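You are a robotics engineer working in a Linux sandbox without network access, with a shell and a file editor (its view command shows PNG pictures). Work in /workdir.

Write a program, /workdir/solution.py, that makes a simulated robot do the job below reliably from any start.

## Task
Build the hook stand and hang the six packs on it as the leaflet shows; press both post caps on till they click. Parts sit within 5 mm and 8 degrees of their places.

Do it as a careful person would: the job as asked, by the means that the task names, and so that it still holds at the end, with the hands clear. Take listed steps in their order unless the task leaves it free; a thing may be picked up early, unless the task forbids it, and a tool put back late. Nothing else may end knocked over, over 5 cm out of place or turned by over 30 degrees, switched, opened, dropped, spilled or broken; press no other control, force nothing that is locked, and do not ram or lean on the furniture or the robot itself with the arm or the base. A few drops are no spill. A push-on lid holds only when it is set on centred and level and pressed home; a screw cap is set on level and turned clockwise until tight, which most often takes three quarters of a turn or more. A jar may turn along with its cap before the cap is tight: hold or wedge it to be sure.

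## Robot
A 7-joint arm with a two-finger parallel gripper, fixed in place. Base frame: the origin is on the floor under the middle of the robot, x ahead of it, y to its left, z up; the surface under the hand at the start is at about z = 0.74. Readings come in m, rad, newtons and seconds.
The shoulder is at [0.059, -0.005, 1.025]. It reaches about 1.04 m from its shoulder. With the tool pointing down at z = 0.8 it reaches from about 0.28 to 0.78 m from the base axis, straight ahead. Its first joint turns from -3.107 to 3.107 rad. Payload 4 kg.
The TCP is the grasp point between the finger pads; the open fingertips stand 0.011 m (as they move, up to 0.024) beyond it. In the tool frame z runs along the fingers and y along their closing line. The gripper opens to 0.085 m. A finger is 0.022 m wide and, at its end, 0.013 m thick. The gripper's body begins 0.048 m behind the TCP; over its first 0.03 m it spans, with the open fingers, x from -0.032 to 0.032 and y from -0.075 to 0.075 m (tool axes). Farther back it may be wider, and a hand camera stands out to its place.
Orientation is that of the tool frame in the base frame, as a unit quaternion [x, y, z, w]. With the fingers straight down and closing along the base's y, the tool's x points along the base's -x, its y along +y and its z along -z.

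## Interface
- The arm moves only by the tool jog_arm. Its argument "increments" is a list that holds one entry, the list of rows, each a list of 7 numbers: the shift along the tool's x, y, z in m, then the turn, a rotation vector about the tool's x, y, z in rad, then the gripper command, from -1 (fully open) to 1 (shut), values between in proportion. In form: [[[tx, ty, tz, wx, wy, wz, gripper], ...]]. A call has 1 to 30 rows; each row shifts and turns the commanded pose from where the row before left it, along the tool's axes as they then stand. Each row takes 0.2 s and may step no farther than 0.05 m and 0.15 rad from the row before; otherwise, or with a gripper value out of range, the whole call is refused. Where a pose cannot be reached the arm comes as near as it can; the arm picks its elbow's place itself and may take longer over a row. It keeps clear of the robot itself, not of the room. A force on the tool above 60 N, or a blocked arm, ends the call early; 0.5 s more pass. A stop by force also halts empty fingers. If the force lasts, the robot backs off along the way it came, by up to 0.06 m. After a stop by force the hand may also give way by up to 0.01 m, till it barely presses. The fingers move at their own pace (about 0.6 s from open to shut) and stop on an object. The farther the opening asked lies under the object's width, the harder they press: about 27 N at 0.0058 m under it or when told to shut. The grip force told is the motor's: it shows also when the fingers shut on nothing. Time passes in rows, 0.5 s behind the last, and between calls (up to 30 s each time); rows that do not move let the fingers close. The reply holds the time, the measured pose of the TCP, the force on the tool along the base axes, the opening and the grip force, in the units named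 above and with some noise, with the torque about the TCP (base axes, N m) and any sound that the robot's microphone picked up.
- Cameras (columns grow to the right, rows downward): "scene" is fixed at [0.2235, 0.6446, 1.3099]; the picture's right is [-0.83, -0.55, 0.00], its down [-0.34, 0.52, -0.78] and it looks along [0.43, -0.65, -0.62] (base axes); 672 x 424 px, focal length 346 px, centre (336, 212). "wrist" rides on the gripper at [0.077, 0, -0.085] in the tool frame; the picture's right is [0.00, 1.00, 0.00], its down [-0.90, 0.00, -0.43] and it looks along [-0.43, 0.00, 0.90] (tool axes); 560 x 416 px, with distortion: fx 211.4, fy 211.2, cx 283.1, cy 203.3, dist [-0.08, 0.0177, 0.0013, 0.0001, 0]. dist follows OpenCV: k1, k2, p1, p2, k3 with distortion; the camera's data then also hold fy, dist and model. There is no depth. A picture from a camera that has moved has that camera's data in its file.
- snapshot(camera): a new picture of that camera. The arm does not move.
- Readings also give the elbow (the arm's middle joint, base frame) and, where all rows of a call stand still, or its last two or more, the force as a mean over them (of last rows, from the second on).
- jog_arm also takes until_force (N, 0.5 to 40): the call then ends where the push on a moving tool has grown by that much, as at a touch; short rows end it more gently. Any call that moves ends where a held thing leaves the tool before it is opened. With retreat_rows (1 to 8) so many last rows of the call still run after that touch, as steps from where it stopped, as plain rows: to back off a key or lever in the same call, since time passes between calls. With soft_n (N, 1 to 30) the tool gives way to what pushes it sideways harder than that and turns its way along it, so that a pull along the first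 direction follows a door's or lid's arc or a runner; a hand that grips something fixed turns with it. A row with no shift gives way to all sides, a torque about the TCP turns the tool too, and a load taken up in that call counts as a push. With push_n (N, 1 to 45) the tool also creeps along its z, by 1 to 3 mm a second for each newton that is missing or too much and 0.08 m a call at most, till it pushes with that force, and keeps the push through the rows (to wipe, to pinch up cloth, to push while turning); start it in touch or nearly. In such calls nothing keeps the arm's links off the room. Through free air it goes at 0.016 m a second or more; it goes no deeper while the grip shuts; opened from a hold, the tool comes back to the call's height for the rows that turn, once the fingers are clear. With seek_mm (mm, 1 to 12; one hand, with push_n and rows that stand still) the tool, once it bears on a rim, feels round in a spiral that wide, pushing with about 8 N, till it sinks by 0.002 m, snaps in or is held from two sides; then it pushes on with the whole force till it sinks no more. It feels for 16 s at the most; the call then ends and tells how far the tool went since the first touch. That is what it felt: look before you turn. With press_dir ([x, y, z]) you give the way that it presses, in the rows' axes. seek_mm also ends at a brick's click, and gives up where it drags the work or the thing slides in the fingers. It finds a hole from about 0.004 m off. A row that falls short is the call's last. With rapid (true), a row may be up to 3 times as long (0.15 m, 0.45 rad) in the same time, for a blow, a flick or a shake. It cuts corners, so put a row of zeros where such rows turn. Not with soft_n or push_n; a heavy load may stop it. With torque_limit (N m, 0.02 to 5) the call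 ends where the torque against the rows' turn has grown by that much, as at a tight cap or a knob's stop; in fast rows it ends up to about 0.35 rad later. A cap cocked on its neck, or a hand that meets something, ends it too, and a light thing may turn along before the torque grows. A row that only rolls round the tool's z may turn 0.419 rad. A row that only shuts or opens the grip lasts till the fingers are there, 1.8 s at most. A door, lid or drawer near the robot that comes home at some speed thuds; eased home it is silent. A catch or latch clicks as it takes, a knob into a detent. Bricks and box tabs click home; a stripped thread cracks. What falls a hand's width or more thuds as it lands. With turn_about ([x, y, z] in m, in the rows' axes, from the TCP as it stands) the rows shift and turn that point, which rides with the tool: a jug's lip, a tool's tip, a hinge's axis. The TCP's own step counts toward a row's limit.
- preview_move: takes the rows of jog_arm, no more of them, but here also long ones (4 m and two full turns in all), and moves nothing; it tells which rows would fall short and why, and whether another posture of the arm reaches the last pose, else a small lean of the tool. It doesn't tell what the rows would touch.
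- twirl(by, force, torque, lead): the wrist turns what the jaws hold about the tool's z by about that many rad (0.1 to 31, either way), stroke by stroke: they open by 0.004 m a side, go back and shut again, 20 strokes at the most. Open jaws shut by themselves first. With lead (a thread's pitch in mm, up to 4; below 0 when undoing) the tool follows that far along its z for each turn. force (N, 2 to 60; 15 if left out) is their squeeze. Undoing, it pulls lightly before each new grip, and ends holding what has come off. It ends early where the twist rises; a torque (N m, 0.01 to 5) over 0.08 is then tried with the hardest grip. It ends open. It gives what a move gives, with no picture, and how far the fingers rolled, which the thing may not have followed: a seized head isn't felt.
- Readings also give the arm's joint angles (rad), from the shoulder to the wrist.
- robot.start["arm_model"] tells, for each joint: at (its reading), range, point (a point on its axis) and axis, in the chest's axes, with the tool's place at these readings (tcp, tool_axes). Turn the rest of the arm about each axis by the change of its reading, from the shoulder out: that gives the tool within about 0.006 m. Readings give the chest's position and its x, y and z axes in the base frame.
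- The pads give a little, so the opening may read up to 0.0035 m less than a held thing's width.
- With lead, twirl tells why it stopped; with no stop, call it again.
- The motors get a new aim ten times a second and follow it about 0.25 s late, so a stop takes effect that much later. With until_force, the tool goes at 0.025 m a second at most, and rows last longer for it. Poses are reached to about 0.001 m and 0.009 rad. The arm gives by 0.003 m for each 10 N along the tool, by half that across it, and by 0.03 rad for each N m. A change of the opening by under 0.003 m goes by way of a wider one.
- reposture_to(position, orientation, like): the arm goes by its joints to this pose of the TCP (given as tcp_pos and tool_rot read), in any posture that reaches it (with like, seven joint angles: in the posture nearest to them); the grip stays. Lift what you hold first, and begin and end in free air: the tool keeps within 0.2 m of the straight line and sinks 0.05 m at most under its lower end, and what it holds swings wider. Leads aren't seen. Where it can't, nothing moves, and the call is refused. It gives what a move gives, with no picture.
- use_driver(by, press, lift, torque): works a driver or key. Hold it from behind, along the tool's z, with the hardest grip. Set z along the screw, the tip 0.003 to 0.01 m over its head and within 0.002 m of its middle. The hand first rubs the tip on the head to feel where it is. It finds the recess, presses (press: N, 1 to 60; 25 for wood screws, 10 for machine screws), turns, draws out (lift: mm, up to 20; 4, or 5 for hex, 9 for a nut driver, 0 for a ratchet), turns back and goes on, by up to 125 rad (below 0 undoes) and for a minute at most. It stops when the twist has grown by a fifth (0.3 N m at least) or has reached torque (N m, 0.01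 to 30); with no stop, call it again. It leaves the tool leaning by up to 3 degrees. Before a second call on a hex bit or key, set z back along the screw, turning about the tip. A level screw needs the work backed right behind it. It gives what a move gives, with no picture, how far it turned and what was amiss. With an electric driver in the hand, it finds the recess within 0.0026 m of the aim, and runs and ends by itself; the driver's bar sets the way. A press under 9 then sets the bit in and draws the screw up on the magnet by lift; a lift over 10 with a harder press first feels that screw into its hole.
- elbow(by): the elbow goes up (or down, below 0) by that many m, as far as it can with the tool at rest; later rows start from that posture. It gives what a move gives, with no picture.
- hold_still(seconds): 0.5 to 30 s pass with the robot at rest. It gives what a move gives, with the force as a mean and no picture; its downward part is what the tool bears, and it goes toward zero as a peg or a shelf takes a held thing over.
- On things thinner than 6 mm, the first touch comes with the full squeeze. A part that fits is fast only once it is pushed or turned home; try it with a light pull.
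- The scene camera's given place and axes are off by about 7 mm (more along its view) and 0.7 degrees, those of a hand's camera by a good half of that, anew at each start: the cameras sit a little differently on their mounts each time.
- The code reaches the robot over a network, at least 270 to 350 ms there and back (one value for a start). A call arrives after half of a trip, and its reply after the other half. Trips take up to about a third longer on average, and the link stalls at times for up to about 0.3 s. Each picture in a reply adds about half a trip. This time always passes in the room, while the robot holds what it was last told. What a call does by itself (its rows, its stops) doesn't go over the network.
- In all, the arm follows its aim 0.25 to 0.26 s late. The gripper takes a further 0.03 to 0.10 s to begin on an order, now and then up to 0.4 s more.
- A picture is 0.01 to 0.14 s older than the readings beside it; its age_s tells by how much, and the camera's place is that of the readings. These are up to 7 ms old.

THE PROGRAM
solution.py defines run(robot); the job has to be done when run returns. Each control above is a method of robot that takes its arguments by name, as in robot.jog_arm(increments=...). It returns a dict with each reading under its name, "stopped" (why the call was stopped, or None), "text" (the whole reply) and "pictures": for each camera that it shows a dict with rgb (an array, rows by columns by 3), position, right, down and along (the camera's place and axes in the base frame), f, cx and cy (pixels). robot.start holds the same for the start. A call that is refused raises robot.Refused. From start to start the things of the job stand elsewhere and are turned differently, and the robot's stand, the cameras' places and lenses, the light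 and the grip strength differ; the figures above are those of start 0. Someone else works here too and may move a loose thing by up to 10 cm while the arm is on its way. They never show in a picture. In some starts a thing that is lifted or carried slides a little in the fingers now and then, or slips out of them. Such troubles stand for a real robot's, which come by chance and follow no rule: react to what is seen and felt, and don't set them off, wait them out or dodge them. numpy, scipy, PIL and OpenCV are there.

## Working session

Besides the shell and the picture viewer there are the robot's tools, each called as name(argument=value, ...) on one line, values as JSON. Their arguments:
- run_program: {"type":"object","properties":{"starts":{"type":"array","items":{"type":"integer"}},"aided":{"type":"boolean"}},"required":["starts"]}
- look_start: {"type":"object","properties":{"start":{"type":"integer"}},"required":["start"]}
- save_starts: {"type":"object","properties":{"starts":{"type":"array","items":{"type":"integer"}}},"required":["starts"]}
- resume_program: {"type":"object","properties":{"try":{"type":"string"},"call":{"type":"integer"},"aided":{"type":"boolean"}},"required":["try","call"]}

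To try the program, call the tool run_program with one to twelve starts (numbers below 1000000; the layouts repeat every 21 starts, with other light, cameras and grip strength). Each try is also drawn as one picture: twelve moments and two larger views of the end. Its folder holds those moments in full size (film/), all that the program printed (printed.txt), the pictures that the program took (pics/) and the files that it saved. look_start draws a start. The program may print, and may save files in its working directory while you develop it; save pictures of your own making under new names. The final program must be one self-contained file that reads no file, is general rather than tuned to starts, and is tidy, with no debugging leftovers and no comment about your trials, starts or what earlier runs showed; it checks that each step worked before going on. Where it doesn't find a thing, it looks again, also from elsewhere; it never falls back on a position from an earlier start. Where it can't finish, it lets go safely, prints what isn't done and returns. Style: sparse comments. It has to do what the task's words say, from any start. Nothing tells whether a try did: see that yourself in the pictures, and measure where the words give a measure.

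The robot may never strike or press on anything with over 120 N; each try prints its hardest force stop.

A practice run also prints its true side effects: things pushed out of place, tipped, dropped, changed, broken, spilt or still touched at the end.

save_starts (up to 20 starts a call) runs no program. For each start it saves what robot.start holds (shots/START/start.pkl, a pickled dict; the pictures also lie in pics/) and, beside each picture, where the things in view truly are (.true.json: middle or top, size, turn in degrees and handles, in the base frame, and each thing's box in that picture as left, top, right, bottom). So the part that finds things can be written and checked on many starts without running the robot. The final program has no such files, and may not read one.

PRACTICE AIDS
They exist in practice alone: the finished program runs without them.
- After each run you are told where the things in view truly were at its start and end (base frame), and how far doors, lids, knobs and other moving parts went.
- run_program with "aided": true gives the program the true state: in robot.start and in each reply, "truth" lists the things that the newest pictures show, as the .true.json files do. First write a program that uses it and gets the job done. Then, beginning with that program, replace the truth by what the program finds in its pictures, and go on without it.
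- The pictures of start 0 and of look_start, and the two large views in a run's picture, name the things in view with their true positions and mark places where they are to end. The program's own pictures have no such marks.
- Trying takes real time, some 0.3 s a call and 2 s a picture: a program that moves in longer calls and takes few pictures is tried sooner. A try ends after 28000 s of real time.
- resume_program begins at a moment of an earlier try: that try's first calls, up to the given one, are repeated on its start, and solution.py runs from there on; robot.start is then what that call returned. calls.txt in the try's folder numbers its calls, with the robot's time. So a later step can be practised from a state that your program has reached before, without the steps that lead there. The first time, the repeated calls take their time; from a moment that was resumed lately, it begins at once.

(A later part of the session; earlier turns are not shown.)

```bash
cd /workdir && cp -r src tmp/src_bak8 && wc -l src/*.py tmp/harness.py && cat build.sh
```

```text
    94 src/a_geom.py
   192 src/b_models.py
   325 src/c_vision.py
   253 src/c_x_find.py
    91 src/d_kin.py
    64 src/e_world.py
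   248 src/f_arm.py
    91 src/g_grips.py
   285 src/h_job.py
   628 src/i_work.py
    66 tmp/harness.py
  2337 total
#!/bin/bash
cd /workdir
if [ "$1" = final ]; then cat src/*.py | grep -v '#dbg' > solution.py; else cat src/*.py tmp/harness.py > solution.py; fi
```

```bash
cd /workdir && cat src/h_job.py
```

```text
# ---------------------------------------------------------------- what is where

COUNTS = {'sign': 1, 'blue': 2, 'green': 2, 'orange': 2, 'cap': 2, 'bar': 1, 'hook': 3}
WEAK, SURE, CERTAIN = 0.18, 0.3, 0.42


class Part:
    """A part of the kit. A lost one is sought round the point last; its old pose is still kept clear of.

    doubts counts down the tries that are left to get it out of the stand's way. least is the mark that shows it to
    be still at its place. failed and duds are the grips by which and the places at which it could not be taken.
    """

    def __init__(self, kind, T=None, last=None):
        self.kind, self.T, self.last, self.least = kind, T, last, SURE
        self.slot, self.pics, self.failed, self.duds = None, [], [], []
        self.doubts = 0 if kind.name in ('post', 'bar', 'sign') else 6

    @property
    def lost(self):
        return self.last is not None

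    @property
    def centre(self):
        return self.last if self.lost else apply(self.T, self.kind.body.centre)

    def missed(self, reason):
        """Notes a vain try at taking the part; gives the trouble to raise."""
        self.least = CERTAIN if self.duds else self.least
        self.duds.append(self.centre)
        return Trouble(reason)


def levelled(kind, T):
    """T without the lean that a part standing on a flat face cannot have."""
    if kind.name == 'hook' or T[2, 2] < np.cos((12 if kind.name in ('cap', 'sign') else 4) * DEG):
        return T
    middle = pose(kind.body.centre)
    return pose((T @ middle)[:3, 3], axes_from(Z, T[:3, 0])) @ inv(middle)


class Scene:
    """What is where, and the looking that it takes to know."""

    def __init__(self, robot):
        self.arm = Arm(robot, self.obstacles, self.hazard)
        self.fixed, self.parts, self.held = [(bulk(box(3000, 3000, (-100, 300))), pose(Z * TABLE))], [], None
        self.stand = self.top = self.tray = self.board = self.leaflet = self.bench = None

    def things(self, *but):
        return [(part.kind.body, part.T) for part in self.parts if part.T is not None and part not in (self.held, *but)]

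    def obstacles(self, *but):
        return self.fixed + ([] if self.stand is None else [(BASE, self.stand)]) + self.things(*but)

    def hazard(self, points):
        """How ill a part would land from each of the points: off the bench's edge, or in the stand."""
        over_stand = (np.abs(apply(inv(self.stand), points)[:, :2]) < (0.15, 0.07)).all(1)
        return 6 * soft(-apply(inv(self.tray), points)[:, 0], 0.165, 0.08) + 1.5 * over_stand

    def loose(self, *but):
        return [part for part in self.parts if not part.slot and part not in (self.held, *but)]

    def has(self, name):
        """How many parts of that kind are on the stand."""
        return sum(part.kind.name == name for part in self.parts if part.slot)

    def judge(self, kind, pics, *but):
        """A judge that is not misled by known things which hide the kind or look like it."""
        others = self.things(*but, *[part for part in self.parts if part.lost])
        others += {'hook': [(RACK, self.tray), (LEAFLET, self.leaflet)], 'post': [(RACK, self.tray), (LEAFLET, self.leaflet)],
                   'bar': [(BASE, self.stand), (LEAFLET, self.leaflet)], 'sign': [(STRIP, self.stand)]}.get(kind.name, [])
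        if self.arm.load:
            others += [(self.arm.load[0], pic.tool @ self.arm.load[1]) for pic in pics]
        return Judge(kind, pics, others, [(TRAY_FACE, self.tray), (BOARD_FACE, self.board), (BASE, self.stand)])

    def views(self, *wishes):
        pics = [self.arm.view(target, distance, **options) for target, distance, options in wishes]
        return [pic for pic in pics if pic]

    def close_ups(self, point, count, distance, slant, besides=(), **options):
        pics = []
        for _ in range(count):
            pics += self.views((point, distance, dict(slant=slant, besides=[*besides, *pics], **options)))
        return pics

    def portraits(self, part, count=2, slant=0.5, besides=()):
        """Close-ups of a part, from across its length and past what stands about."""
        kind = part.kind
        return self.close_ups(apply(part.T, kind.body.centre), count, 0.13 + 0.7 * kind.body.radius, slant, besides,
                              hiders=self.obstacles(part), length=part.T[:3, :3] @ kind.length)

    def search(self, kind, pics, area, count=1):
        """Parts of the kind that are not known yet, as (pose, mark); none that would be inside a fixture."""
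        found = self.judge(kind, pics).search(area, count + (5 if kind.name == 'hook' else 3), count)
        return [(T, mark) for T, mark in found if self.bench.holds(T[:3, 3])
                and LEAFLET.depth(apply(inv(self.leaflet) @ T, [kind.body.centre])).min() > -10 * MM
                and gap(shape_cloud(kind.body), T[None], self.fixed[3:])[0] > -12 * MM]

    def find_base(self, pics):
        area = Area(pose(Z * TABLE), (-0.1, 0.85), (-0.75, 0.8), 5 * MM)
        for bearing, radius in ((12, 0.45), (55, 0.45), (-35, 0.45), (30, 0.6), (-10, 0.6), (75, 0.4)):
            pics += self.views((apply(rot(Z, bearing * DEG), [radius, 0, TABLE]), 0.5, {}))
            balance(self.arm.lens, pics, area.points(2), 0.6)
            for T, mark in Judge(KINDS['base'], pics, []).search(area, 7)[:1]:
                note('base', mark)  #dbg
                if mark > 0.25:
                    return T
        raise Trouble('the base is nowhere to be seen')

    def find_fixtures(self, pics):
        """The tray lies left of the base, the board right of it and the leaflet behind."""
        def facing_out(T, out):
            return T if T[:3, 0] @ out > 0 else T @ HALF_TURN[0]

        base, others = self.stand[:3, 3], [(BASE, self.stand)]
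        radial = pose(base) @ rot(Z, heading(base))
        found = Judge(KINDS['tray'], pics, others).search(Area(radial, (-0.25, 0.35), (0.15, 0.45), 8 * MM), 2)
        if not found or found[0][1] < SURE:
            return False
        self.tray = facing_out(found[0][0], base)
        found = Judge(KINDS['board'], pics, others).search(Area(self.tray, (-0.15, 0.15), (-0.75, -0.45), 8 * MM), 2)
        if not found or found[0][1] < SURE:
            return False
        self.board = facing_out(found[0][0], self.tray[:3, 0])
        judge, near = Judge(KINDS['leaflet'], pics, []), facing(pics, apply(self.tray @ at(210, -300), PANEL.centre), 6)
        if not near:
            return False
        grid = np.array([self.tray @ at(x, y) @ rot(Z, a) for x in range(140, 300, 12) for y in range(-440, -170, 12) for a in (-0.1, 0, 0.1)])
        self.leaflet, mark = judge.trim(judge.polish(grid[judge.cover(grid, near).argmax()], near, 0.4), near)
        note('fixtures', found[0][1], mark)  #dbg
        return mark > SURE

    def set_fixtures(self):
        self.bench = Area(self.tray, (-0.27, 0.4), (-0.8, 0.3))
        self.fixed = [(GROUND, pose(Z * TABLE)), (BOARD, self.board), (LEAFLET, self.leaflet)] + [
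            (shape, self.tray) for shape in (TRAY, RACK, SHELVES, NEXT_BENCH)]

    def survey(self):
        arm, pics = self.arm, []
        arm.line(lifted(arm.T, max(1100 - arm.T[2, 3] / MM, 1)))
        self.stand = self.find_base(pics)
        base = self.stand[:3, 3]
        for spread, out, far in ((30, 0.1, 0.5), (42, 0.0, 0.52), (20, 0.15, 0.46)):
            pics += self.views(*[(apply(rot(Z, k * spread * DEG), base + unit(base * [1, 1, 0]) * out * (k == 0)), far, {})
                                 for k in (1, 0, -1)])
            balance(arm.lens, pics, Area(pose(base) @ rot(Z, heading(base)), (-0.12, 0.15), (-0.35, 0.35)).points(3))
            self.stand, = calibrate(arm.lens, [(KINDS['base'].edges, self.stand)], pics)
            if self.find_fixtures(pics):
                break
        else:
            raise Trouble('the tray, the board and the leaflet are not all to be seen')
        self.set_fixtures()
        self.fixed += CLUTTER + [(bulk(box(180, (-100, 40), (0, 210))), self.board)]
        places = [(-170, -600), (90, -580), (-190, -380), (-190, -150), (-190, 90), (60, 130), (190, 60), (110, -90)]
        pics += self.views(*[(apply(self.tray @ at(*place), 0 * X), 0.33, {}) for place in places])
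        out = heading(self.tray[:3, 0])
        pics += self.views(*[(base + self.tray[:3, 1] * aside, far, dict(roll=out + roll, wish=Z + self.tray[:3, :2] @ lean))
                             for aside, far, roll, lean in ((0.05, 0.24, np.pi / 2, (0, 0)), (0, 0.3, np.pi, (0, 0)),
                                                            (0, 0.3, 0.0, (-0.5, 0)), (-0.04, 0.24, -np.pi / 2, (0, 0.3)))])
        balance(arm.lens, pics, Area(self.tray, (-0.2, 0.18), (-0.76, -0.12)).points(3))
        self.stand, self.tray, self.board = calibrate(
            arm.lens, [(KINDS[name].edges, T) for name, T in (('base', self.stand), ('tray', self.tray), ('board', self.board))], pics)
        self.leaflet = Judge(KINDS['leaflet'], pics, []).trim(self.leaflet, facing(pics, apply(self.leaflet, PANEL.centre), 6))[0]
        self.set_fixtures()
        self.top, self.parts = self.stand, [Part(KINDS['post'], self.board @ T) for T in HOLDERS]
        unsure = []
        for name, count in COUNTS.items():
            found = self.search(KINDS[name], pics, self.bench, count)
            note(name, *[mark for _, mark in found])  #dbg
            for T, mark in (found + [(None, 0)] * count)[:count]:
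                self.parts.append(Part(KINDS[name], T) if mark > 0.15 else Part(KINDS[name], last=base))
                unsure += self.parts[-1:] * bool(mark < CERTAIN)
        for part in unsure:
            with contextlib.suppress(Trouble):
                self.locate(part)
        note('survey', dump=self)  #dbg

    def inspect(self, part):
        """Looks closely at where a loose part is thought to be; gives its mark, its pose and the pictures."""
        kind, point = part.kind, apply(part.T, part.kind.body.centre)
        pics = self.portraits(part)
        judge = self.judge(kind, pics, part)
        found = [judge.trim(part.T, pics)]
        if kind.name != 'post' or found[0][1] < SURE or part.T[2, 2] < 0.9:
            low = apply(part.T, kind.body.corners)[:, 2].min()
            found.append(judge.near(np.r_[point[:2], low if low > TABLE + 0.06 else TABLE]))
        T, mark = max(found, key=lambda f: f[1])
        note('inspect', kind.name, *[f[1] for f in found], part=(part, T))  #dbg
        return mark, levelled(kind, T), pics

    def hunt(self, part):
        """Inspects what looks like a lost part: round its last place, on top of the stand and all over the bench."""
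        below, aloft, old, pics = np.r_[part.last[:2], TABLE], apply(self.stand, Z * 0.17), part.T, []
        places = [apply(self.tray @ at(x, y), 0 * X) for x in (-170, 20, 200) for y in range(150, -760, -220)]
        places = [aloft] * self.has('bar') + sorted(places, key=lambda p: np.linalg.norm(p - below))
        for place, slant in [(below, 0.3), (below, 0.75)] + [(place, 0.3) for place in places]:
            pics = pics[-4:] + self.close_ups(place, 2, 0.3, slant, pics[-2:], hiders=self.obstacles(part))
            for T, mark in self.search(part.kind, pics, Area(pose(place), (-0.22, 0.22), (-0.22, 0.22)))[:3]:
                note('candidate', part.kind.name, mark, T[:3, 3])  #dbg
                if mark > WEAK:
                    part.T = T
                    found, part.T = self.inspect(part), old
                    yield found

    def locate(self, part):
        """Makes sure where a loose part is. A faint likeness is taken only when nothing better turns up."""
        def worth(mark, T, _):
            centre = apply(T, part.kind.body.centre)
            return mark * 0.7 ** sum(np.linalg.norm(centre - dud) < 0.04 for dud in part.duds) if mark > WEAK else 0

        best = None if part.lost else self.inspect(part)
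        if best is None or best[0] < part.least:
            part.last, part.doubts = part.centre, 6
            for found in self.hunt(part):
                if best is None or found[0] > CERTAIN or worth(*found) > worth(*best):
                    best = found
                if found[0] > CERTAIN:
                    break
            if best is None or not worth(*best):
                raise Trouble(f'a {part.kind.name} part is nowhere to be seen')
        mark, part.T, part.pics = best
        part.last, part.least = None, min(SURE, 0.8 * mark)

    def check_neighbours(self, part):
        """Looks in a part's close-ups whether the loose parts beside it still lie as they did."""
        for other in self.loose(part):
            if other.lost or np.linalg.norm(other.centre - part.centre) > 0.07 + other.kind.body.radius:
                continue
            T, mark = self.judge(other.kind, part.pics, other).trim(other.T, part.pics)
            note('neighbour', other.kind.name, mark, other.kind.off(T, other.T)[0] * 1000, part=(other, T))  #dbg
            if mark < SURE or other.kind.off(T, other.T)[0] > 3 * MM:
                self.locate(other)

    def check_stand(self, pics):
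        """Says whether the stand is where it was; if not, it is found anew, with all that is on it."""
        kind = KINDS['base']
        T, share = self.judge(kind, pics).fit(self.stand, pics)
        shift = np.linalg.norm(apply(T, STRIP.corners) - apply(self.stand, STRIP.corners), axis=1).max()
        note('stand', share, shift * 1000, twist(inv(self.stand) @ T) * 1000)  #dbg
        if share > 0.65 and shift < (3 if self.has('bar') else 1.5) * MM:
            return True
        pics = self.close_ups(self.stand[:3, 3], 2, 0.42, 0.3)
        T, share = self.judge(kind, pics).fit(self.stand, pics, 10)
        if share < 0.7:
            judge = self.judge(kind, pics, *[part for part in self.parts if part.slot])
            found = [judge.trim(self.stand, pics)] + judge.search(Area(self.stand, (-0.2, 0.2), (-0.2, 0.2), 5 * MM), 4)
            T, mark = max(found, key=lambda f: f[1])
            if mark < 0.25:
                raise Trouble('the stand is nowhere to be seen')
        self.move_stand(T)
        pics += self.close_ups(self.stand[:3, 3], 2, 0.3, 0.3)
        judge = self.judge(kind, pics)
        T, share = max((judge.fit(self.stand @ at(x), pics, 10) for x in (0, -15, 15)), key=lambda f: f[1])
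        note('stand anew', share, twist(inv(self.stand) @ T) * 1000)  #dbg
        if share > 0.55:
            self.move_stand(T)
        self.follow_lean(pics)
        return False

    def move_stand(self, T):
        self.move_top(T @ inv(self.stand) @ self.top)
        self.stand = T

    def move_top(self, T):
        motion, self.top = untwist(twist(T @ inv(self.top))), untwist(twist(T))
        for part in self.parts:
            if part.slot:
                part.T = motion @ part.T

    def follow_lean(self, pics):
        """The posts have play in their sockets, so the top of the stand leans as it is loaded."""
        if self.has('cap') < 2:
            return
        others = self.things(*[part for part in self.parts if part.kind.name in ('post', 'bar', 'cap')])
        others += [(self.arm.load[0], pic.tool @ self.arm.load[1]) for pic in pics if self.arm.load]
        pivot = at(0, POST_Y, 27)
        frames = [self.top @ pivot @ lean for lean in tilted(X, 0, 1.2, -1.2)]
        T, share = max((fit([(BAR_IN_PLACE, 'dark'), (CAPS_IN_PLACE, 'red')], F @ inv(pivot), pics,
                            (1.5, 0.1, 0.1, 0.7, 0.05, 0.5), F, others) for F in frames), key=lambda f: f[1])
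        note('lean', share, apply(inv(self.stand) @ T, np.array([0, 40, 172]) * MM) * 1000)  #dbg
        if share > 0.3:
            self.move_top(T)
```

```bash
cd /workdir && sed -n 1,330p src/i_work.py
```

```text
# ---------------------------------------------------------------- handling parts

STEADY = {'hook': [rot(X, 0.07)] + tilted(Y, 90, -90, 135, -135), 'cap': tilted(X, 0, 90), 'post': tilted(X, 0, 90),
          'bar': tilted(X, 0, 90), 'sign': tilted(X, 0, 90)}
SITE = bulk(box(140, (28, 52), (0, 212)), box(105, (-62, 45), (78, 200)))
PACK_RESTS = tilted(X, 0, 90) + tilted(Y, 90)


def varied(grips, cost, count):
    """The cheapest few grips that differ in the way that the hand points."""
    chosen = []
    for g in np.argsort(cost)[:np.isfinite(cost).sum()]:
        if all(np.abs(grips.T[g, :3, :3] - grips.T[k, :3, :3]).max() > 0.2 for k in chosen):
            chosen.append(g)
    return np.array(chosen[:count], int)


def grounded(kind, T):
    """T with the part's middle over the origin and its lowest point at that level."""
    T = pose(R=T[:3, :3]) @ pose(-kind.body.centre)
    return shifted(T, -Z * apply(T, kind.body.corners)[:, 2].min())


def turned_like(kind, T, like):
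    middle = pose(kind.body.centre)
    return pose((T @ middle)[:3, 3], like[:3, :3]) @ inv(middle)


def barred(kind, T):
    """For each grip inf if the bench is in its way when the part rests as at T, else 0."""
    grips, poses = GRIPS[kind.name], grounded(kind, T) @ kind.some_twins
    room = [gap(hand_cloud(w), poses @ G, [(GROUND, np.eye(4))], 2 * MM).max() for G, w in zip(grips.T, grips.width)]
    return np.where(np.array(room) > 1.5 * MM, 0, np.inf)


def cheapest(cost, stances, q):
    best = cost.argmin(0), np.arange(cost.shape[1])
    return cost[best], stances[best], q[best]


def upward(T):
    return np.stack([lifted(T, 45), T], -3)


class Handling(Scene):
    """Picking up, carrying and setting down. A path is a list of poses that lead a part to where it rests."""

    def __init__(self, robot):
        super().__init__(robot)
        self.shaken, self.grip = False, None

    def grip_costs(self, kind, path, things, firm=True):
        """For each grip its least cost on the path, with the tool's pose in the part's frame and the angles for that."""
        grips, twins = GRIPS[kind.name], kind.twins[:, None]
        cost, q = hold_costs(self.arm, path @ twins, grips.T, grips.width, things, grips.loose & firm)
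        return cheapest(cost, twins @ grips.T, q)

    def skew_costs(self, part, things):
        """Like grip_costs, for a hand that is turned or leant off the part's faces: shutting it then turns the part."""
        grips, twins = GRIPS[part.kind.name], part.kind.some_twins[:, None]
        tools = part.T @ twins @ grips.T
        pads = tools[..., :3, 3] + tools[..., :3, 2] * (finger_tip(grips.width)[:, None] - 6) * MM
        skews = tilted(Z, -30, -15, 15, 30) + tilted(unit(np.cross(part.centre, Z)), 10, 20)
        tools = np.concatenate([pose(pads) @ skew @ pose(-pads) @ tools for skew in skews])
        cost, q = hold_costs(self.arm, upward(np.eye(4))[None], tools.reshape(-1, 4, 4), np.tile(grips.width + 16, len(tools)),
                             things + [(part.kind.body, part.T)])
        return cheapest(cost.reshape(len(tools), -1) + 3, inv(part.T) @ tools, q.reshape(len(tools), -1, 7))

    def free_spots(self, part, count, shun):
        """Places on the bench with room round them, the handiest first."""
        grid = np.array([(x, y, 0) for x in range(-160, 330, 20) for y in range(-740, 250, 20)]) * MM
        things = self.obstacles(part)[1:] + [(bulk(box(150, (-110, 75), 50)), self.stand)]
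        spots, costs = [], []
        for floor in (0, 8 * MM):
            points = apply(self.tray, grid) + Z * floor
            room = np.min([shape.depth(apply(inv(T), points + Z * 2 * MM)).min(1) for shape, T in things
                           if not floor or shape not in (TRAY, BOARD)], 0)
            if floor:
                room = np.minimum(room, np.minimum(np.minimum(grid[:, 0] + 0.04, 0.125 - grid[:, 0]), 0.115 - np.abs(grid[:, 1])))
            for p, r in zip(points[room > 0.03], room[room > 0.03]):
                if shun is None or np.linalg.norm(p - shun) > 0.17:
                    spots.append(p)
                    costs.append(((np.hypot(*p[:2]) - 0.5) / 0.15) ** 2 - 40 * min(r, 0.085) + np.linalg.norm(p - part.centre))
        chosen = []
        for k in np.argsort(costs):
            if all(np.linalg.norm(spots[k] - p) > 0.07 for p in chosen):
                chosen.append(spots[k])
        return chosen[:count]

    def stopovers(self, part, shun=None):
        """For each way of resting, the poses in which the part can be set down, each with its twins."""
        kind = part.kind
        for spots, rest in itertools.product(np.array_split(self.free_spots(part, 16, shun), 4), STEADY.get(kind.name, PACK_RESTS)):
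            T = grounded(kind, rest)
            yaws = np.arange(0, 360 if rest[2, 2] < 0.5 else 360 / len(kind.twins), 30) * DEG
            poses = (pose(np.reshape(spots, (-1, 1, 3))) @ rot(Z, yaws) @ T).reshape(-1, 4, 4)
            clear = gap(shape_cloud(kind.body), lifted(poses, 7), self.obstacles(part), 10 * MM) > 4 * MM
            poses = poses[clear & (apply(inv(self.tray) @ poses, kind.body.corners)[:, :, 0].min(1, initial=1) > -0.195)]
            if len(poses):
                yield poses[:, None] @ kind.some_twins

    def stop_costs(self, stops, grips, widths, things):
        """The cost of each grip at each twin of each stopover."""
        cost = hold_costs(self.arm, upward(stops.reshape(-1, 4, 4)), grips, widths, things)[0]
        lying = np.arccos(np.clip(stops[..., 2, 2], -1, 1))
        return cost.reshape(*stops.shape[:2], len(grips)) + 0.6 * lying[..., None]

    def pick_costs(self, part, path, *gone):
        grips, things = GRIPS[part.kind.name], self.obstacles(part, *gone)
        cost, stance, q = self.grip_costs(part.kind, path, things)
        if ((cost + grips.cost).min() > 4.5 or part.failed) and not part.slot:
            options = self.grip_costs(part.kind, path, things, False), self.skew_costs(part, things)
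            cost, stance, q = cheapest(*map(np.array, zip(*options)))
        for g in part.failed:
            cost = cost + 2 * (np.abs(grips.T[:, :3, :3] - grips.T[g, :3, :3]).max((1, 2)) < 0.3)
        return cost + grips.cost, stance, q

    def plan(self, part, pick, place_cost, shun):
        """The cheapest way to bring the part on: its cost, the first grip, and a stopover or None.

        pick and place_cost are what each grip costs where the part is and where it is to go.
        """
        grips, things = GRIPS[part.kind.name], self.obstacles(part) + [(SITE, self.stand)]
        g = (pick + np.minimum(place_cost, 99)).argmin()
        cost, stop = pick[g] + place_cost[g] if shun is None else np.inf, None
        indirect = np.minimum(place_cost, 8 + barred(part.kind, np.eye(4))) if cost > 7 else None
        for tried, stops in enumerate(self.stopovers(part, shun) if cost > 7 else ()):
            if cost < (9 if tried < 3 else 13) and tried:
                break
            onward = (place_cost if stops[0, 0, 2, 2] > 0.5 else indirect) + grips.cost
            unusable = barred(part.kind, stops[0, 0])
            down, up = varied(grips, pick + unusable, 6), varied(grips, onward + unusable, 10)
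            if not len(down):
                continue
            first = self.stop_costs(stops, grips.T[down], grips.width[down], things) + pick[down]
            total, able = np.full(len(stops), 30.0), np.isfinite(first).any((1, 2))
            if len(up) and able.any():
                second = self.stop_costs(stops[able], grips.T[up], grips.width[up], things) + onward[up]
                total[able] = np.minimum(second.min((1, 2)), 30)
            total += 2 + first.min((1, 2))
            k = total.argmin()
            if total[k] < cost:
                twin, j = divmod(first[k].argmin(), len(down))
                cost, g, stop = total[k], down[j], stops[k, twin]
        return cost, g, stop

    def roomiest(self, openings, way):
        """The first of the openings that leaves the hand room on its way, else the one that leaves most."""
        return max(openings, key=lambda w: gap(hand_cloud(w), way, self.obstacles()[1:], 3.5 * MM).min())

    def pick(self, part, path, g, stance, q):
        """Takes hold of the part with grip g, the tool at stance in the part's frame, and runs the path backwards."""
        arm, kind = self.arm, part.kind
        grip, width = GRIPS[kind.name].T[g], GRIPS[kind.name].width[g]
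        way = np.array([part.T @ stance @ at(z=-back) for back in (0, 15, 30, BACK)])
        wide = self.roomiest(width + np.array((22, 16, 12, 8, 28)), way)
        arm.fingers(wide)
        arm.approach(way[-1], q)
        pic = arm.look()
        judge = self.judge(kind, part.pics + [pic], part)
        T = judge.trim(part.T, judge.pics)[0]
        here, mark = judge.fit(T, [pic])
        note('pick', kind.name, g, mark, np.array(kind.off(here, T)) * 1000, twist(inv(part.T) @ T) * 1000, part=(part, T))  #dbg
        if mark < min(part.least, SURE) or kind.off(here, T)[0] > 5 * MM:
            raise part.missed('the part has moved')
        T = turned_like(kind, T, part.T) if part.slot else levelled(kind, kind.aligned(T, part.T))
        path, part.T, goal = T @ inv(part.T) @ path, T, T @ stance
        arm.line(goal @ at(z=15 - BACK))
        arm.line(goal, until_force=5, step=0.01)
        blocked = arm.stopped and apart(goal, arm.T)[0] > 3 * MM
        if not arm.stopped:
            arm.settle(goal)
        if not blocked:
            arm.fingers(0)
        note('grip', blocked, width, arm.opening, arm.reply['finger_force'], arm.force, twist(inv(goal) @ arm.T) * 1000)  #dbg
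        if blocked or not max(width - 4.5, 1) < arm.opening < width + 2.5:
            part.failed.append(g)
            arm.fingers(wide)
            arm.line(goal @ at(z=-BACK))
            raise part.missed('the fingers did not get hold of the part')
        self.held, arm.load = part, (kind.body, inv(grip @ untwist(twist(inv(goal) @ arm.T) * [1, 0, 1, 0, 1, 0])))
        self.vacate(part)
        if not arm.line(*(path[-2::-1] @ inv(T) @ arm.T), until_force=15, step=0.01):
            note('stuck', arm.stopped, arm.force)  #dbg
            arm.pause()
            part.failed.append(g)
            arm.line(goal, until_force=5, step=0.01)
            self.release()
            raise part.missed('the part is caught')
        self.grip, part.least, part.duds = g, SURE, []

    def vacate(self, part):
        if part.slot:
            part.slot.part, part.slot.done, self.shaken = None, False, True
        part.slot = None

    def bring(self, path, twins):
        """Carries the held part to the start of the path; gives the twin of it that is to be run."""
        arm = self.arm
        paths, grip = path @ np.array(twins)[:, None], inv(arm.load[1])
        cost, q = hold_costs(arm, paths, grip[None], [round(arm.opening)], self.obstacles())
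        k = cost[:, 0].argmin()
        if not np.isfinite(cost[k, 0]):
            raise Trouble('the part cannot be put there as it is held')
        arm.approach(paths[k, 0] @ grip, q[k, 0])
        return twins[k]

    def check_hold(self, pic):
        """Sees whether the part has slid or swung in the fingers; gives the share of its edges that were found."""
        def attempt(start, shift, spin, reach, favour):
            A, share = fit(kind.edges, start, [pic], (shift, 0.3, shift, 0.3, spin, 0.3), tool, reach=reach)
            return [(share + favour, A)] * (share > 0.4)

        kind, tool = self.held.kind, pic.tool
        T, down = tool @ self.arm.load[1], unit(tool[:3, 1] * tool[2, 1] - Z)
        tight, share = fit(kind.edges, T, [pic], (0.7, 0.2, 0.7, 0.3, 1, 0.3), tool)
        found = [(share + 0.06, tight)] + attempt(T, 5, 8, 24, 0)
        for mm in range(0, 25, 5):
            found += attempt(shifted(T, down * mm * MM), 2, 1.5, 8, 0.03)
        share, best = max(found, key=lambda f: f[0] - 15 * kind.off(f[1], T)[0])
        if share < CERTAIN:
            pads = tool @ at(z=finger_tip(self.arm.opening) - 6)
            for swing in tilted(Y, *both_ways(20, 40, 60, 80)):
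                found += attempt(pads @ swing @ inv(pads) @ T, 5, 8, 24, -0.05)
            share, best = max(found, key=lambda f: f[0])
        note('in hand', found[0][0], share, twist(inv(tool) @ best @ inv(self.arm.load[1])) * 1000, part=(self.held, best))  #dbg
        self.arm.load = (kind.body, inv(tool) @ best)
        return share

    def release(self):
        arm, part = self.arm, self.held
        arm.ease()
        part.T, part.pics = arm.T @ arm.load[1], []
        wide = self.roomiest(arm.opening + np.array((10, 8, 6)), arm.T @ np.array([at(z=-back) for back in (0, 15, 30)]))
        arm.load = self.held = None
        arm.fingers(wide)
        arm.line(arm.T @ at(z=-25), until_force=8, step=0.01)
        arm.line(arm.T @ at(z=25 - BACK))

    def set_down(self, T):
        arm = self.arm
        self.bring(upward(T), [np.eye(4)])
        self.check_hold(arm.look())
        tool = T @ inv(arm.load[1])
        if arm.line(lifted(tool, 12), until_force=4):
            arm.line(lifted(tool, -10), until_force=2, step=0.002)
        note('set down', arm.stopped, twist(inv(T) @ arm.T @ arm.load[1]) * 1000)  #dbg
        self.release()

    def set_aside(self):
        """Sets the held part down at the best free place, if need be in a way in which it will tip over."""
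        arm, part = self.arm, self.held
        part.T, part.doubts = arm.T @ arm.load[1], 3
        for stops in self.stopovers(part):
            cost = self.stop_costs(stops, inv(arm.load[1])[None], [round(arm.opening)], self.obstacles())
            if np.isfinite(cost.min()):
                return self.set_down(stops.reshape(-1, 4, 4)[cost.argmin()])
        low = apply(part.T, part.kind.body.corners)[:, 2].min()
        poses = np.array([pose(spot + Z * (0.06 - low)) @ rot(Z, yaw) @ pose(-part.centre * [1, 1, 0]) @ arm.T
                          for spot in self.free_spots(part, 4, None) for yaw in np.arange(8) * np.pi / 4])
        k, q = arm.choose(poses, np.arange(len(poses)) // 8 * 0.3)
        if k is not None:
            arm.travel(q)
        self.let_down()

    def let_down(self):
        self.arm.line(lifted(self.arm.T, -400), until_force=2, step=0.005)
        self.release()

    def empty_hand(self):
        """After trouble: leaves the hand empty. Gives the part that fell from it, if one did."""
        arm = self.arm
        for put in (self.set_aside, self.set_aside, self.let_down):
            with contextlib.suppress(Trouble):
                arm.pause()
                if arm.load:
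                    put()
            if not arm.load:
                break
        fallen, self.held, arm.load = self.held, None, None
        if fallen:
            fallen.T, fallen.last = None, arm.T[:3, 3]
        return fallen


# ---------------------------------------------------------------- the job

class Slot:
    """A place on the stand: the kind of part, where it ends in the stand's frame, and how far above it sets off."""

    def __init__(self, step, name, x, y, z, rise=0):
        self.step, self.kind, self.goal, self.rise = step, KINDS[name], at(x, y, z), rise
        self.hangs, self.clips, self.column = not rise, name in ('hook', 'sign'), x
        self.part, self.done = None, False


COLUMNS = (('blue', -80), ('orange', 0), ('green', 80))
CLIPPED = dict(loose=(1.5, 1, 1, 1, 1, 2), pivot=Z * CLIP_DEPTH * MM)
DROOP = at(z=CLIP_DEPTH) @ rot(X, 0.045) @ at(z=-CLIP_DEPTH)
SLIDE = 15 * MM
PATIENCE = 40


def leaflet_steps():
    return ([Slot('a post', 'post', x, POST_Y, POST_Z, 68) for x in (-POST_X, POST_X)]
            + [Slot('the notched bar', 'bar', 0, POST_Y, BAR_Z, 56)]
            + [Slot('a post cap', 'cap', x, POST_Y, CAP_Z, 25) for x in (-POST_X, POST_X)]
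            + [Slot('a hook', 'hook', x, POST_Y, CLIP_Z, 40) for _, x in COLUMNS]
            + [Slot(f'the {row} {colour} pack', colour, x, y, PACK_Z)
               for row, y in (('rear', 9), ('front', -25)) for colour, x in COLUMNS]
            + [Slot('the header sign', 'sign', 0, POST_Y, CLIP_Z, 42)])


class Job(Handling):
    def __init__(self, robot):
        super().__init__(robot)
        self.slots = leaflet_steps()

    def hook_of(self, slot):
        return next(s.part for s in self.slots if s.kind.name == 'hook' and s.column == slot.column)

    def later(self, slot):
        return [s.part for s in self.slots[self.slots.index(slot) + 1:] if s.part]

    def in_front(self, slot):
        """The packs that have to be off before the slot can be filled or emptied."""
        return [part for part in self.later(slot) if part.slot.hangs and part.slot.column == slot.column]
```

```bash
cd /workdir && sed -n 331,640p src/i_work.py
```

```text
    def way_in(self, slot):
        if not slot.hangs:
            return self.top @ slot.goal @ np.array([at(z=slot.rise), at()])
        root, bend, tip, rest = apply(self.hook_of(slot).T, np.r_[ROD, [(0, slot.goal[1, 3] / MM - POST_Y, ROD[0, 2])]] * MM)
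        R = axes_from(Z, np.cross(root - bend, Z))
        holes = [tip - R[:, 1] * 35 * MM, tip - R[:, 1] * 3 * MM, bend + Z * MM, rest, rest - Z * (HOLE_RADIUS - ROD_RADIUS - 1) * MM]
        return np.array([pose(hole, R) @ at(z=-HOLE_Z) for hole in holes])

    def way_out(self, part):
        """The path by which a part came to where it is."""
        if not part.slot:
            return upward(part.T)
        if not part.slot.hangs:
            return np.array([lifted(part.T, part.slot.rise), part.T])
        return np.array([*(part.kind.aligned(T, part.T) for T in self.way_in(part.slot)[:3]), lifted(part.T, 4), part.T])

    def blocker(self, cost, point, suspects):
        """One of the fewest suspects whose going brings cost(*gone) down; those on the stand go only if they must."""
        far = {part: np.linalg.norm(part.centre - point) - part.kind.body.radius for part in suspects if not part.lost
               and (not part.slot or part.slot.hangs or part.slot.clips)}
        gone = sorted([part for part in sorted(far, key=far.get)[:9] if far[part] < 0.17],
                      key=lambda part: (self.slots.index(part.slot) if part.slot else 99, -far[part]))
        least = cost(*gone)
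        for part in list(gone) if np.isfinite(least) else ():
            others = [other for other in gone if other is not part]
            now = cost(*others)
            if now < (30 if part.slot else max(least + 3, 7)):
                gone, least = others, now if part.slot else least
        return gone[-1] if gone and np.isfinite(least) else None

    def take(self, part, place_cost, shun=None, depth=0):
        """Picks the part up, or else moves what is in its way; says whether it is now held as place_cost wishes."""
        path = self.way_out(part)
        pick, stance, q = self.pick_costs(part, path)
        if pick.min() > 9 and depth < 2:
            other = self.blocker(lambda *gone: self.pick_costs(part, path, *gone)[0].min(), part.centre,
                                 self.loose() + self.later(part.slot) if part.slot else [p for p in self.parts if p is not part])
            note('blocked', part.kind.name, pick.min(), other and other.kind.name)  #dbg
            if other:
                self.move(other, part.centre, depth + 1)
                return False
        if not np.isfinite(pick.min()):
            raise part.missed('there is no room for the hand')
        cost, g, stop = self.plan(part, pick, place_cost, shun)
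        note('plan', part.kind.name, cost, g, stop is not None, np.isfinite(place_cost).sum(), place_cost.min())  #dbg
        self.pick(part, path, g, stance[g], q[g])
        if stop is not None:
            self.set_down(stop)
        elif not np.isfinite(cost):
            self.set_aside()
        return self.held is not None

    def move(self, part, point, depth=0):
        """Takes a step towards having the part stand free, away from the point."""
        if part.slot:
            part = ([part] + self.in_front(part.slot))[-1]
        else:
            self.locate(part)
            self.check_neighbours(part)
        note('move', part.kind.name, bool(part.slot))  #dbg
        self.take(part, np.zeros(len(GRIPS[part.kind.name].T)), point, depth)

    def fetch(self, slot):
        """Takes a step towards having a part for the slot in hand; says whether it is, and held so that it can go in."""
        def place_costs(*gone):
            return self.grip_costs(kind, way_in, self.obstacles(*gone))[0]

        def effort(part):
            if part.lost:
                return 60
            pick = self.pick_costs(part, upward(part.T))[0]
            return min((pick + place_cost).min(), pick.min() + 8, 50)

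        kind, way_in = slot.kind, self.way_in(slot)
        choice, place_cost = [part for part in self.loose() if part.kind is kind], place_costs()
        part = min(choice, key=effort) if len(choice) > 1 else choice[0]
        self.locate(part)
        self.check_neighbours(part)
        place_cost, point = place_costs(part), apply(way_in[-1], kind.body.centre)
        other = next((other for other in self.loose(part) if not other.lost
                      and gap(shape_cloud(kind.body), way_in, [(other.kind.body, other.T)]).min() < 8 * MM), None)
        if not other and place_cost.min() > 7:
            other = self.blocker(lambda *gone: place_costs(part, *gone).min(), point, self.loose(part) + self.later(slot))
        if other:
            self.move(other, point)
            return False
        if not np.isfinite(place_cost.min()):
            raise Trouble('the hand cannot get to its place')
        return self.take(part, place_cost)

    def push_in(self, slot, tools):
        """Pushes the held part down into its slot; says whether it got to the bottom, as far as touch can tell."""
        def push(aside):
            arm.line(shifted(tools[-1], along * aside + down * slack), until_force=22 if cap else 10, step=0.004)
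            note('in', aside * 1000, bool(arm.stopped), twist(inv(tools[-1]) @ arm.T) * 1000, arm.force, arm.clicked)  #dbg
            return short()

        def probe(aside):
            arm.line(*[shifted(tools[-1], along * x - down * (max(depths.values()) + 7 * MM))
                       for x in ((arm.aim[:3, 3] - tools[-1, :3, 3]) @ along, aside)], until_force=10, step=0.005)
            return push(aside)

        def short():
            return (tools[-1, :3, 3] - arm.T[:3, 3]) @ down

        arm, cap, along, down = self.arm, slot.kind.name == 'cap', self.top[:3, 0], -self.top[:3, 2]
        arm.clicked, slack = False, 2 * SLIDE if slot.kind.name == 'post' else SLIDE
        depths = {0: push(0)}
        if cap and arm.clicked:
            return True
        if depths[0] < SLIDE / 2 - slack:
            return False
        if slot.clips and 3 * MM < depths[0] < SLIDE:
            # Either it stands on a tooth of the bar or it has slid in the fingers.
            for aside in np.array((4, -4, 8, -8)) * MM:
                depths[aside] = probe(aside)
                if depths[aside] < depths[0] - 3 * MM:
                    return True
            return probe(0) < max(depths.values()) - 2 * MM
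        if short() > 3 * MM:
            arm.jog(np.zeros((3, 6)), push_n=14, seek_mm=5, press_dir=(down @ arm.T[:3, :3]).tolist())
            note('seek', arm.stopped, short() * 1000, arm.force, arm.clicked)  #dbg
        return (arm.clicked or short() < 6 * MM) if cap else short() < slack

    def thread(self, tools):
        """Runs the held pack along its hook; says whether it got to its place."""
        arm = self.arm
        before = between(tools[0], tools[1], 4)[2]
        if arm.line(before, until_force=3):
            arm.settle(before, [0 * X, apply(arm.load[1], Z * HOLE_Z * MM)])
        arm.line(*tools[1:], until_force=3, step=0.005)
        note('thread', bool(arm.stopped), (arm.T[:3, 3] - tools[-1, :3, 3]) @ self.stand[:3, :3] * 1000, arm.force)  #dbg
        return np.linalg.norm(arm.T[:2, 3] - tools[-1, :2, 3]) < 2 * MM

    def seat(self, slot):
        arm, sure = self.arm, False
        for _ in range(3):
            twin = self.bring(self.way_in(slot), slot.kind.twins)
            pic, before = arm.look(), arm.load[1]
            if self.check_hold(pic) < 0.4 and len(self.held.failed) < 2:
                self.held.failed.append(self.grip)
                raise Trouble('the part is not held as it should be')
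            if apart(before, arm.load[1])[1] > 8 * DEG:
                continue
            if not sure and not self.check_stand([pic]):
                sure = True
                continue
            tools = self.way_in(slot) @ twin @ inv(arm.load[1])
            arm.line(tools[0], until_force=5)
            if not slot.hangs:
                arm.settle(tools[0], [0 * X, arm.load[1][:3, 3]])
            if self.thread(tools) if slot.hangs else self.push_in(slot, tools):
                slot.part, self.held.slot = self.held, slot
                return self.release()
            arm.pause()
            behind = [T for T in tools[-2::-1] if not slot.hangs or (T[:3, 3] - arm.T[:3, 3]) @ self.stand[:3, 1] < 0]
            arm.line(*behind or [tools[0]], until_force=15, step=0.01)
            sure = False
        raise Trouble('the part does not go in')

    def press(self, slot):
        """Presses a cap home with the shut fingertips."""
        arm, grip = self.arm, at(z=20 + finger_tip(0)) @ rot(X, np.pi)
        paths = upward(self.top @ slot.goal) @ np.array(ROUND)[:, None]
        cost, q = hold_costs(arm, paths, grip[None], [0], self.obstacles(slot.part))
        k = cost[:, 0].argmin()
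        if not np.isfinite(cost[k, 0]):
            raise Trouble('the cap is out of reach')
        arm.fingers(0)
        arm.approach(paths[k, 0] @ grip, q[k, 0])
        arm.line(lifted(paths[k, 1], -10) @ grip, until_force=5, step=0.004)
        if arm.stopped:
            arm.jog(np.zeros((8, 6)), push_n=32)
        note('press', arm.stopped, (arm.T[2, 3] - (paths[k, 1] @ grip)[2, 3]) * 1000, arm.force, arm.clicked)  #dbg
        arm.line(paths[k, 0] @ grip)

    def sight(self, slot, pics, *starts):
        """Where the pictures show a slot's part, its mark, and whether it sits well."""
        kind = slot.kind
        goal = self.way_in(slot)[-1] @ (DROOP if kind.name == 'hook' else at(z=-1) if slot.hangs else at())
        judge = self.judge(kind, pics, slot.part)
        T, mark = max([judge.trim(goal, pics, **(CLIPPED if slot.clips else {}))] + [judge.trim(T, pics) for T in starts],
                      key=lambda f: f[1])
        far, angle = kind.off(T, goal)
        note('sight', kind.name, mark, far * 1000, angle / DEG, twist(inv(goal) @ kind.aligned(T, goal)) * 1000, part=(slot.part, T))  #dbg
        good = mark > 0.2 and far < 3.8 * MM and angle < 5.5 * DEG
        if slot.hangs and angle < 25 * DEG:
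            T = turned_like(kind, T, goal)
        return goal if good and kind.name != 'hook' else T, mark, good

    def verify(self, slot, pics):
        """Sees whether a part sits in its slot, from more sides if need be; one that is not there at all is lost."""
        part = slot.part
        for again in (False, True):
            if again:
                pics = pics + self.portraits(part, 2, 0.8, pics)
                self.check_stand(pics)
            self.follow_lean(pics)
            if slot.hangs:
                hook = self.hook_of(slot)
                T, mark, good = self.sight(hook.slot, pics)
                hook.T = T if good else hook.T
            T, mark, slot.done = self.sight(slot, pics, *[part.T] * again)
            if slot.done:
                break
        part.T, part.pics = T, pics
        if mark < 0.2:
            for other in self.in_front(slot) * (slot.kind.name == 'hook') + [part]:
                self.vacate(other)
                other.T, other.last = None, other.centre

    def fill(self, slot):
        """Takes the next step towards having the slot filled."""
        note('---', slot.step)  #dbg
        if slot.part or self.in_front(slot):
            return self.move(slot.part or self.in_front(slot)[-1], self.stand[:3, 3])
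        if not self.fetch(slot):
            return
        self.seat(slot)
        cap = slot.kind.name == 'cap'
        for _ in range(2):
            if cap and not self.arm.clicked:
                self.press(slot)
        clicked, pics = self.arm.clicked, self.portraits(slot.part, 2, 0.7)
        self.verify(slot, pics)
        if cap and slot.part:
            slot.done = clicked
        for other in self.slots:
            if other.hangs and other.done and other is not slot and abs(other.column - slot.column) < 100:
                _, mark, good = self.sight(other, pics)
                self.shaken |= mark > 0.35 and not good
        self.shaken |= all(s.done for s in self.slots)

    def review(self):
        """Looks over all that hangs on the bar."""
        note('review')  #dbg
        for slot in self.slots:
            if slot.clips and slot.part:
                pics = self.portraits(slot.part, 2, 0.7)
                for part in [slot.part] + self.in_front(slot):
                    if part.slot:
                        self.verify(part.slot, pics)
        self.shaken = False

    def endangered(self, part):
        """Whether a loose part is where the stand will be, or could hardly be gripped once that is up."""
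        if np.linalg.norm(part.centre - self.stand[:3, 3]) > 0.33:
            return False
        free, built = (self.grip_costs(part.kind, upward(part.T), self.fixed + [(BASE, self.stand)] + site)[0].min()
                       for site in ([], [(SITE, self.stand)]))
        note('site', part.kind.name, free, built)  #dbg
        return built > free + 2.5 or gap(shape_cloud(part.kind.body), part.T[None], [(SITE, self.stand)])[0] < 10 * MM

    def advance(self):
        """Does the next thing that needs doing."""
        if self.shaken:
            return self.review()
        for part in self.loose():
            if part.doubts and not part.lost:
                part.doubts = part.doubts - 1 if self.endangered(part) else 0
                if part.doubts:
                    return self.move(part, self.stand[:3, 3])
        self.fill(next(slot for slot in self.slots if not slot.done))

    def build(self):
        most, patience, reason = 0, PATIENCE, 'the work gets no further'
        while self.shaken or not all(slot.done for slot in self.slots):
            if patience < 0:
                raise Trouble(reason)
            try:
                self.advance()
            except Trouble as trouble:
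                note('TROUBLE', trouble, self.arm.stopped)  #dbg
                patience, reason, self.shaken, fallen = patience - 3, str(trouble), True, self.empty_hand()
                if fallen:
                    with contextlib.suppress(Trouble):
                        self.locate(fallen)
            done = sum(slot.done for slot in self.slots)
            most, patience = (done, PATIENCE) if done > most else (most, patience - 1)

    def withdraw(self):
        """Lets go of what is held and takes the hand up, clear of everything."""
        self.empty_hand()
        if self.stand is not None:
            self.arm.view(self.stand[:3, 3], 0.48)


def run(robot):
    job = Job(robot)
    try:
        job.survey()
        job.build()
    except Trouble as trouble:
        print(f'Stopped: {trouble}. Not done:', ', '.join(slot.step for slot in job.slots if not slot.done))
    try:
        job.withdraw()
    except Trouble as trouble:
        print(f'The hand could not be taken clear: {trouble}.')
```

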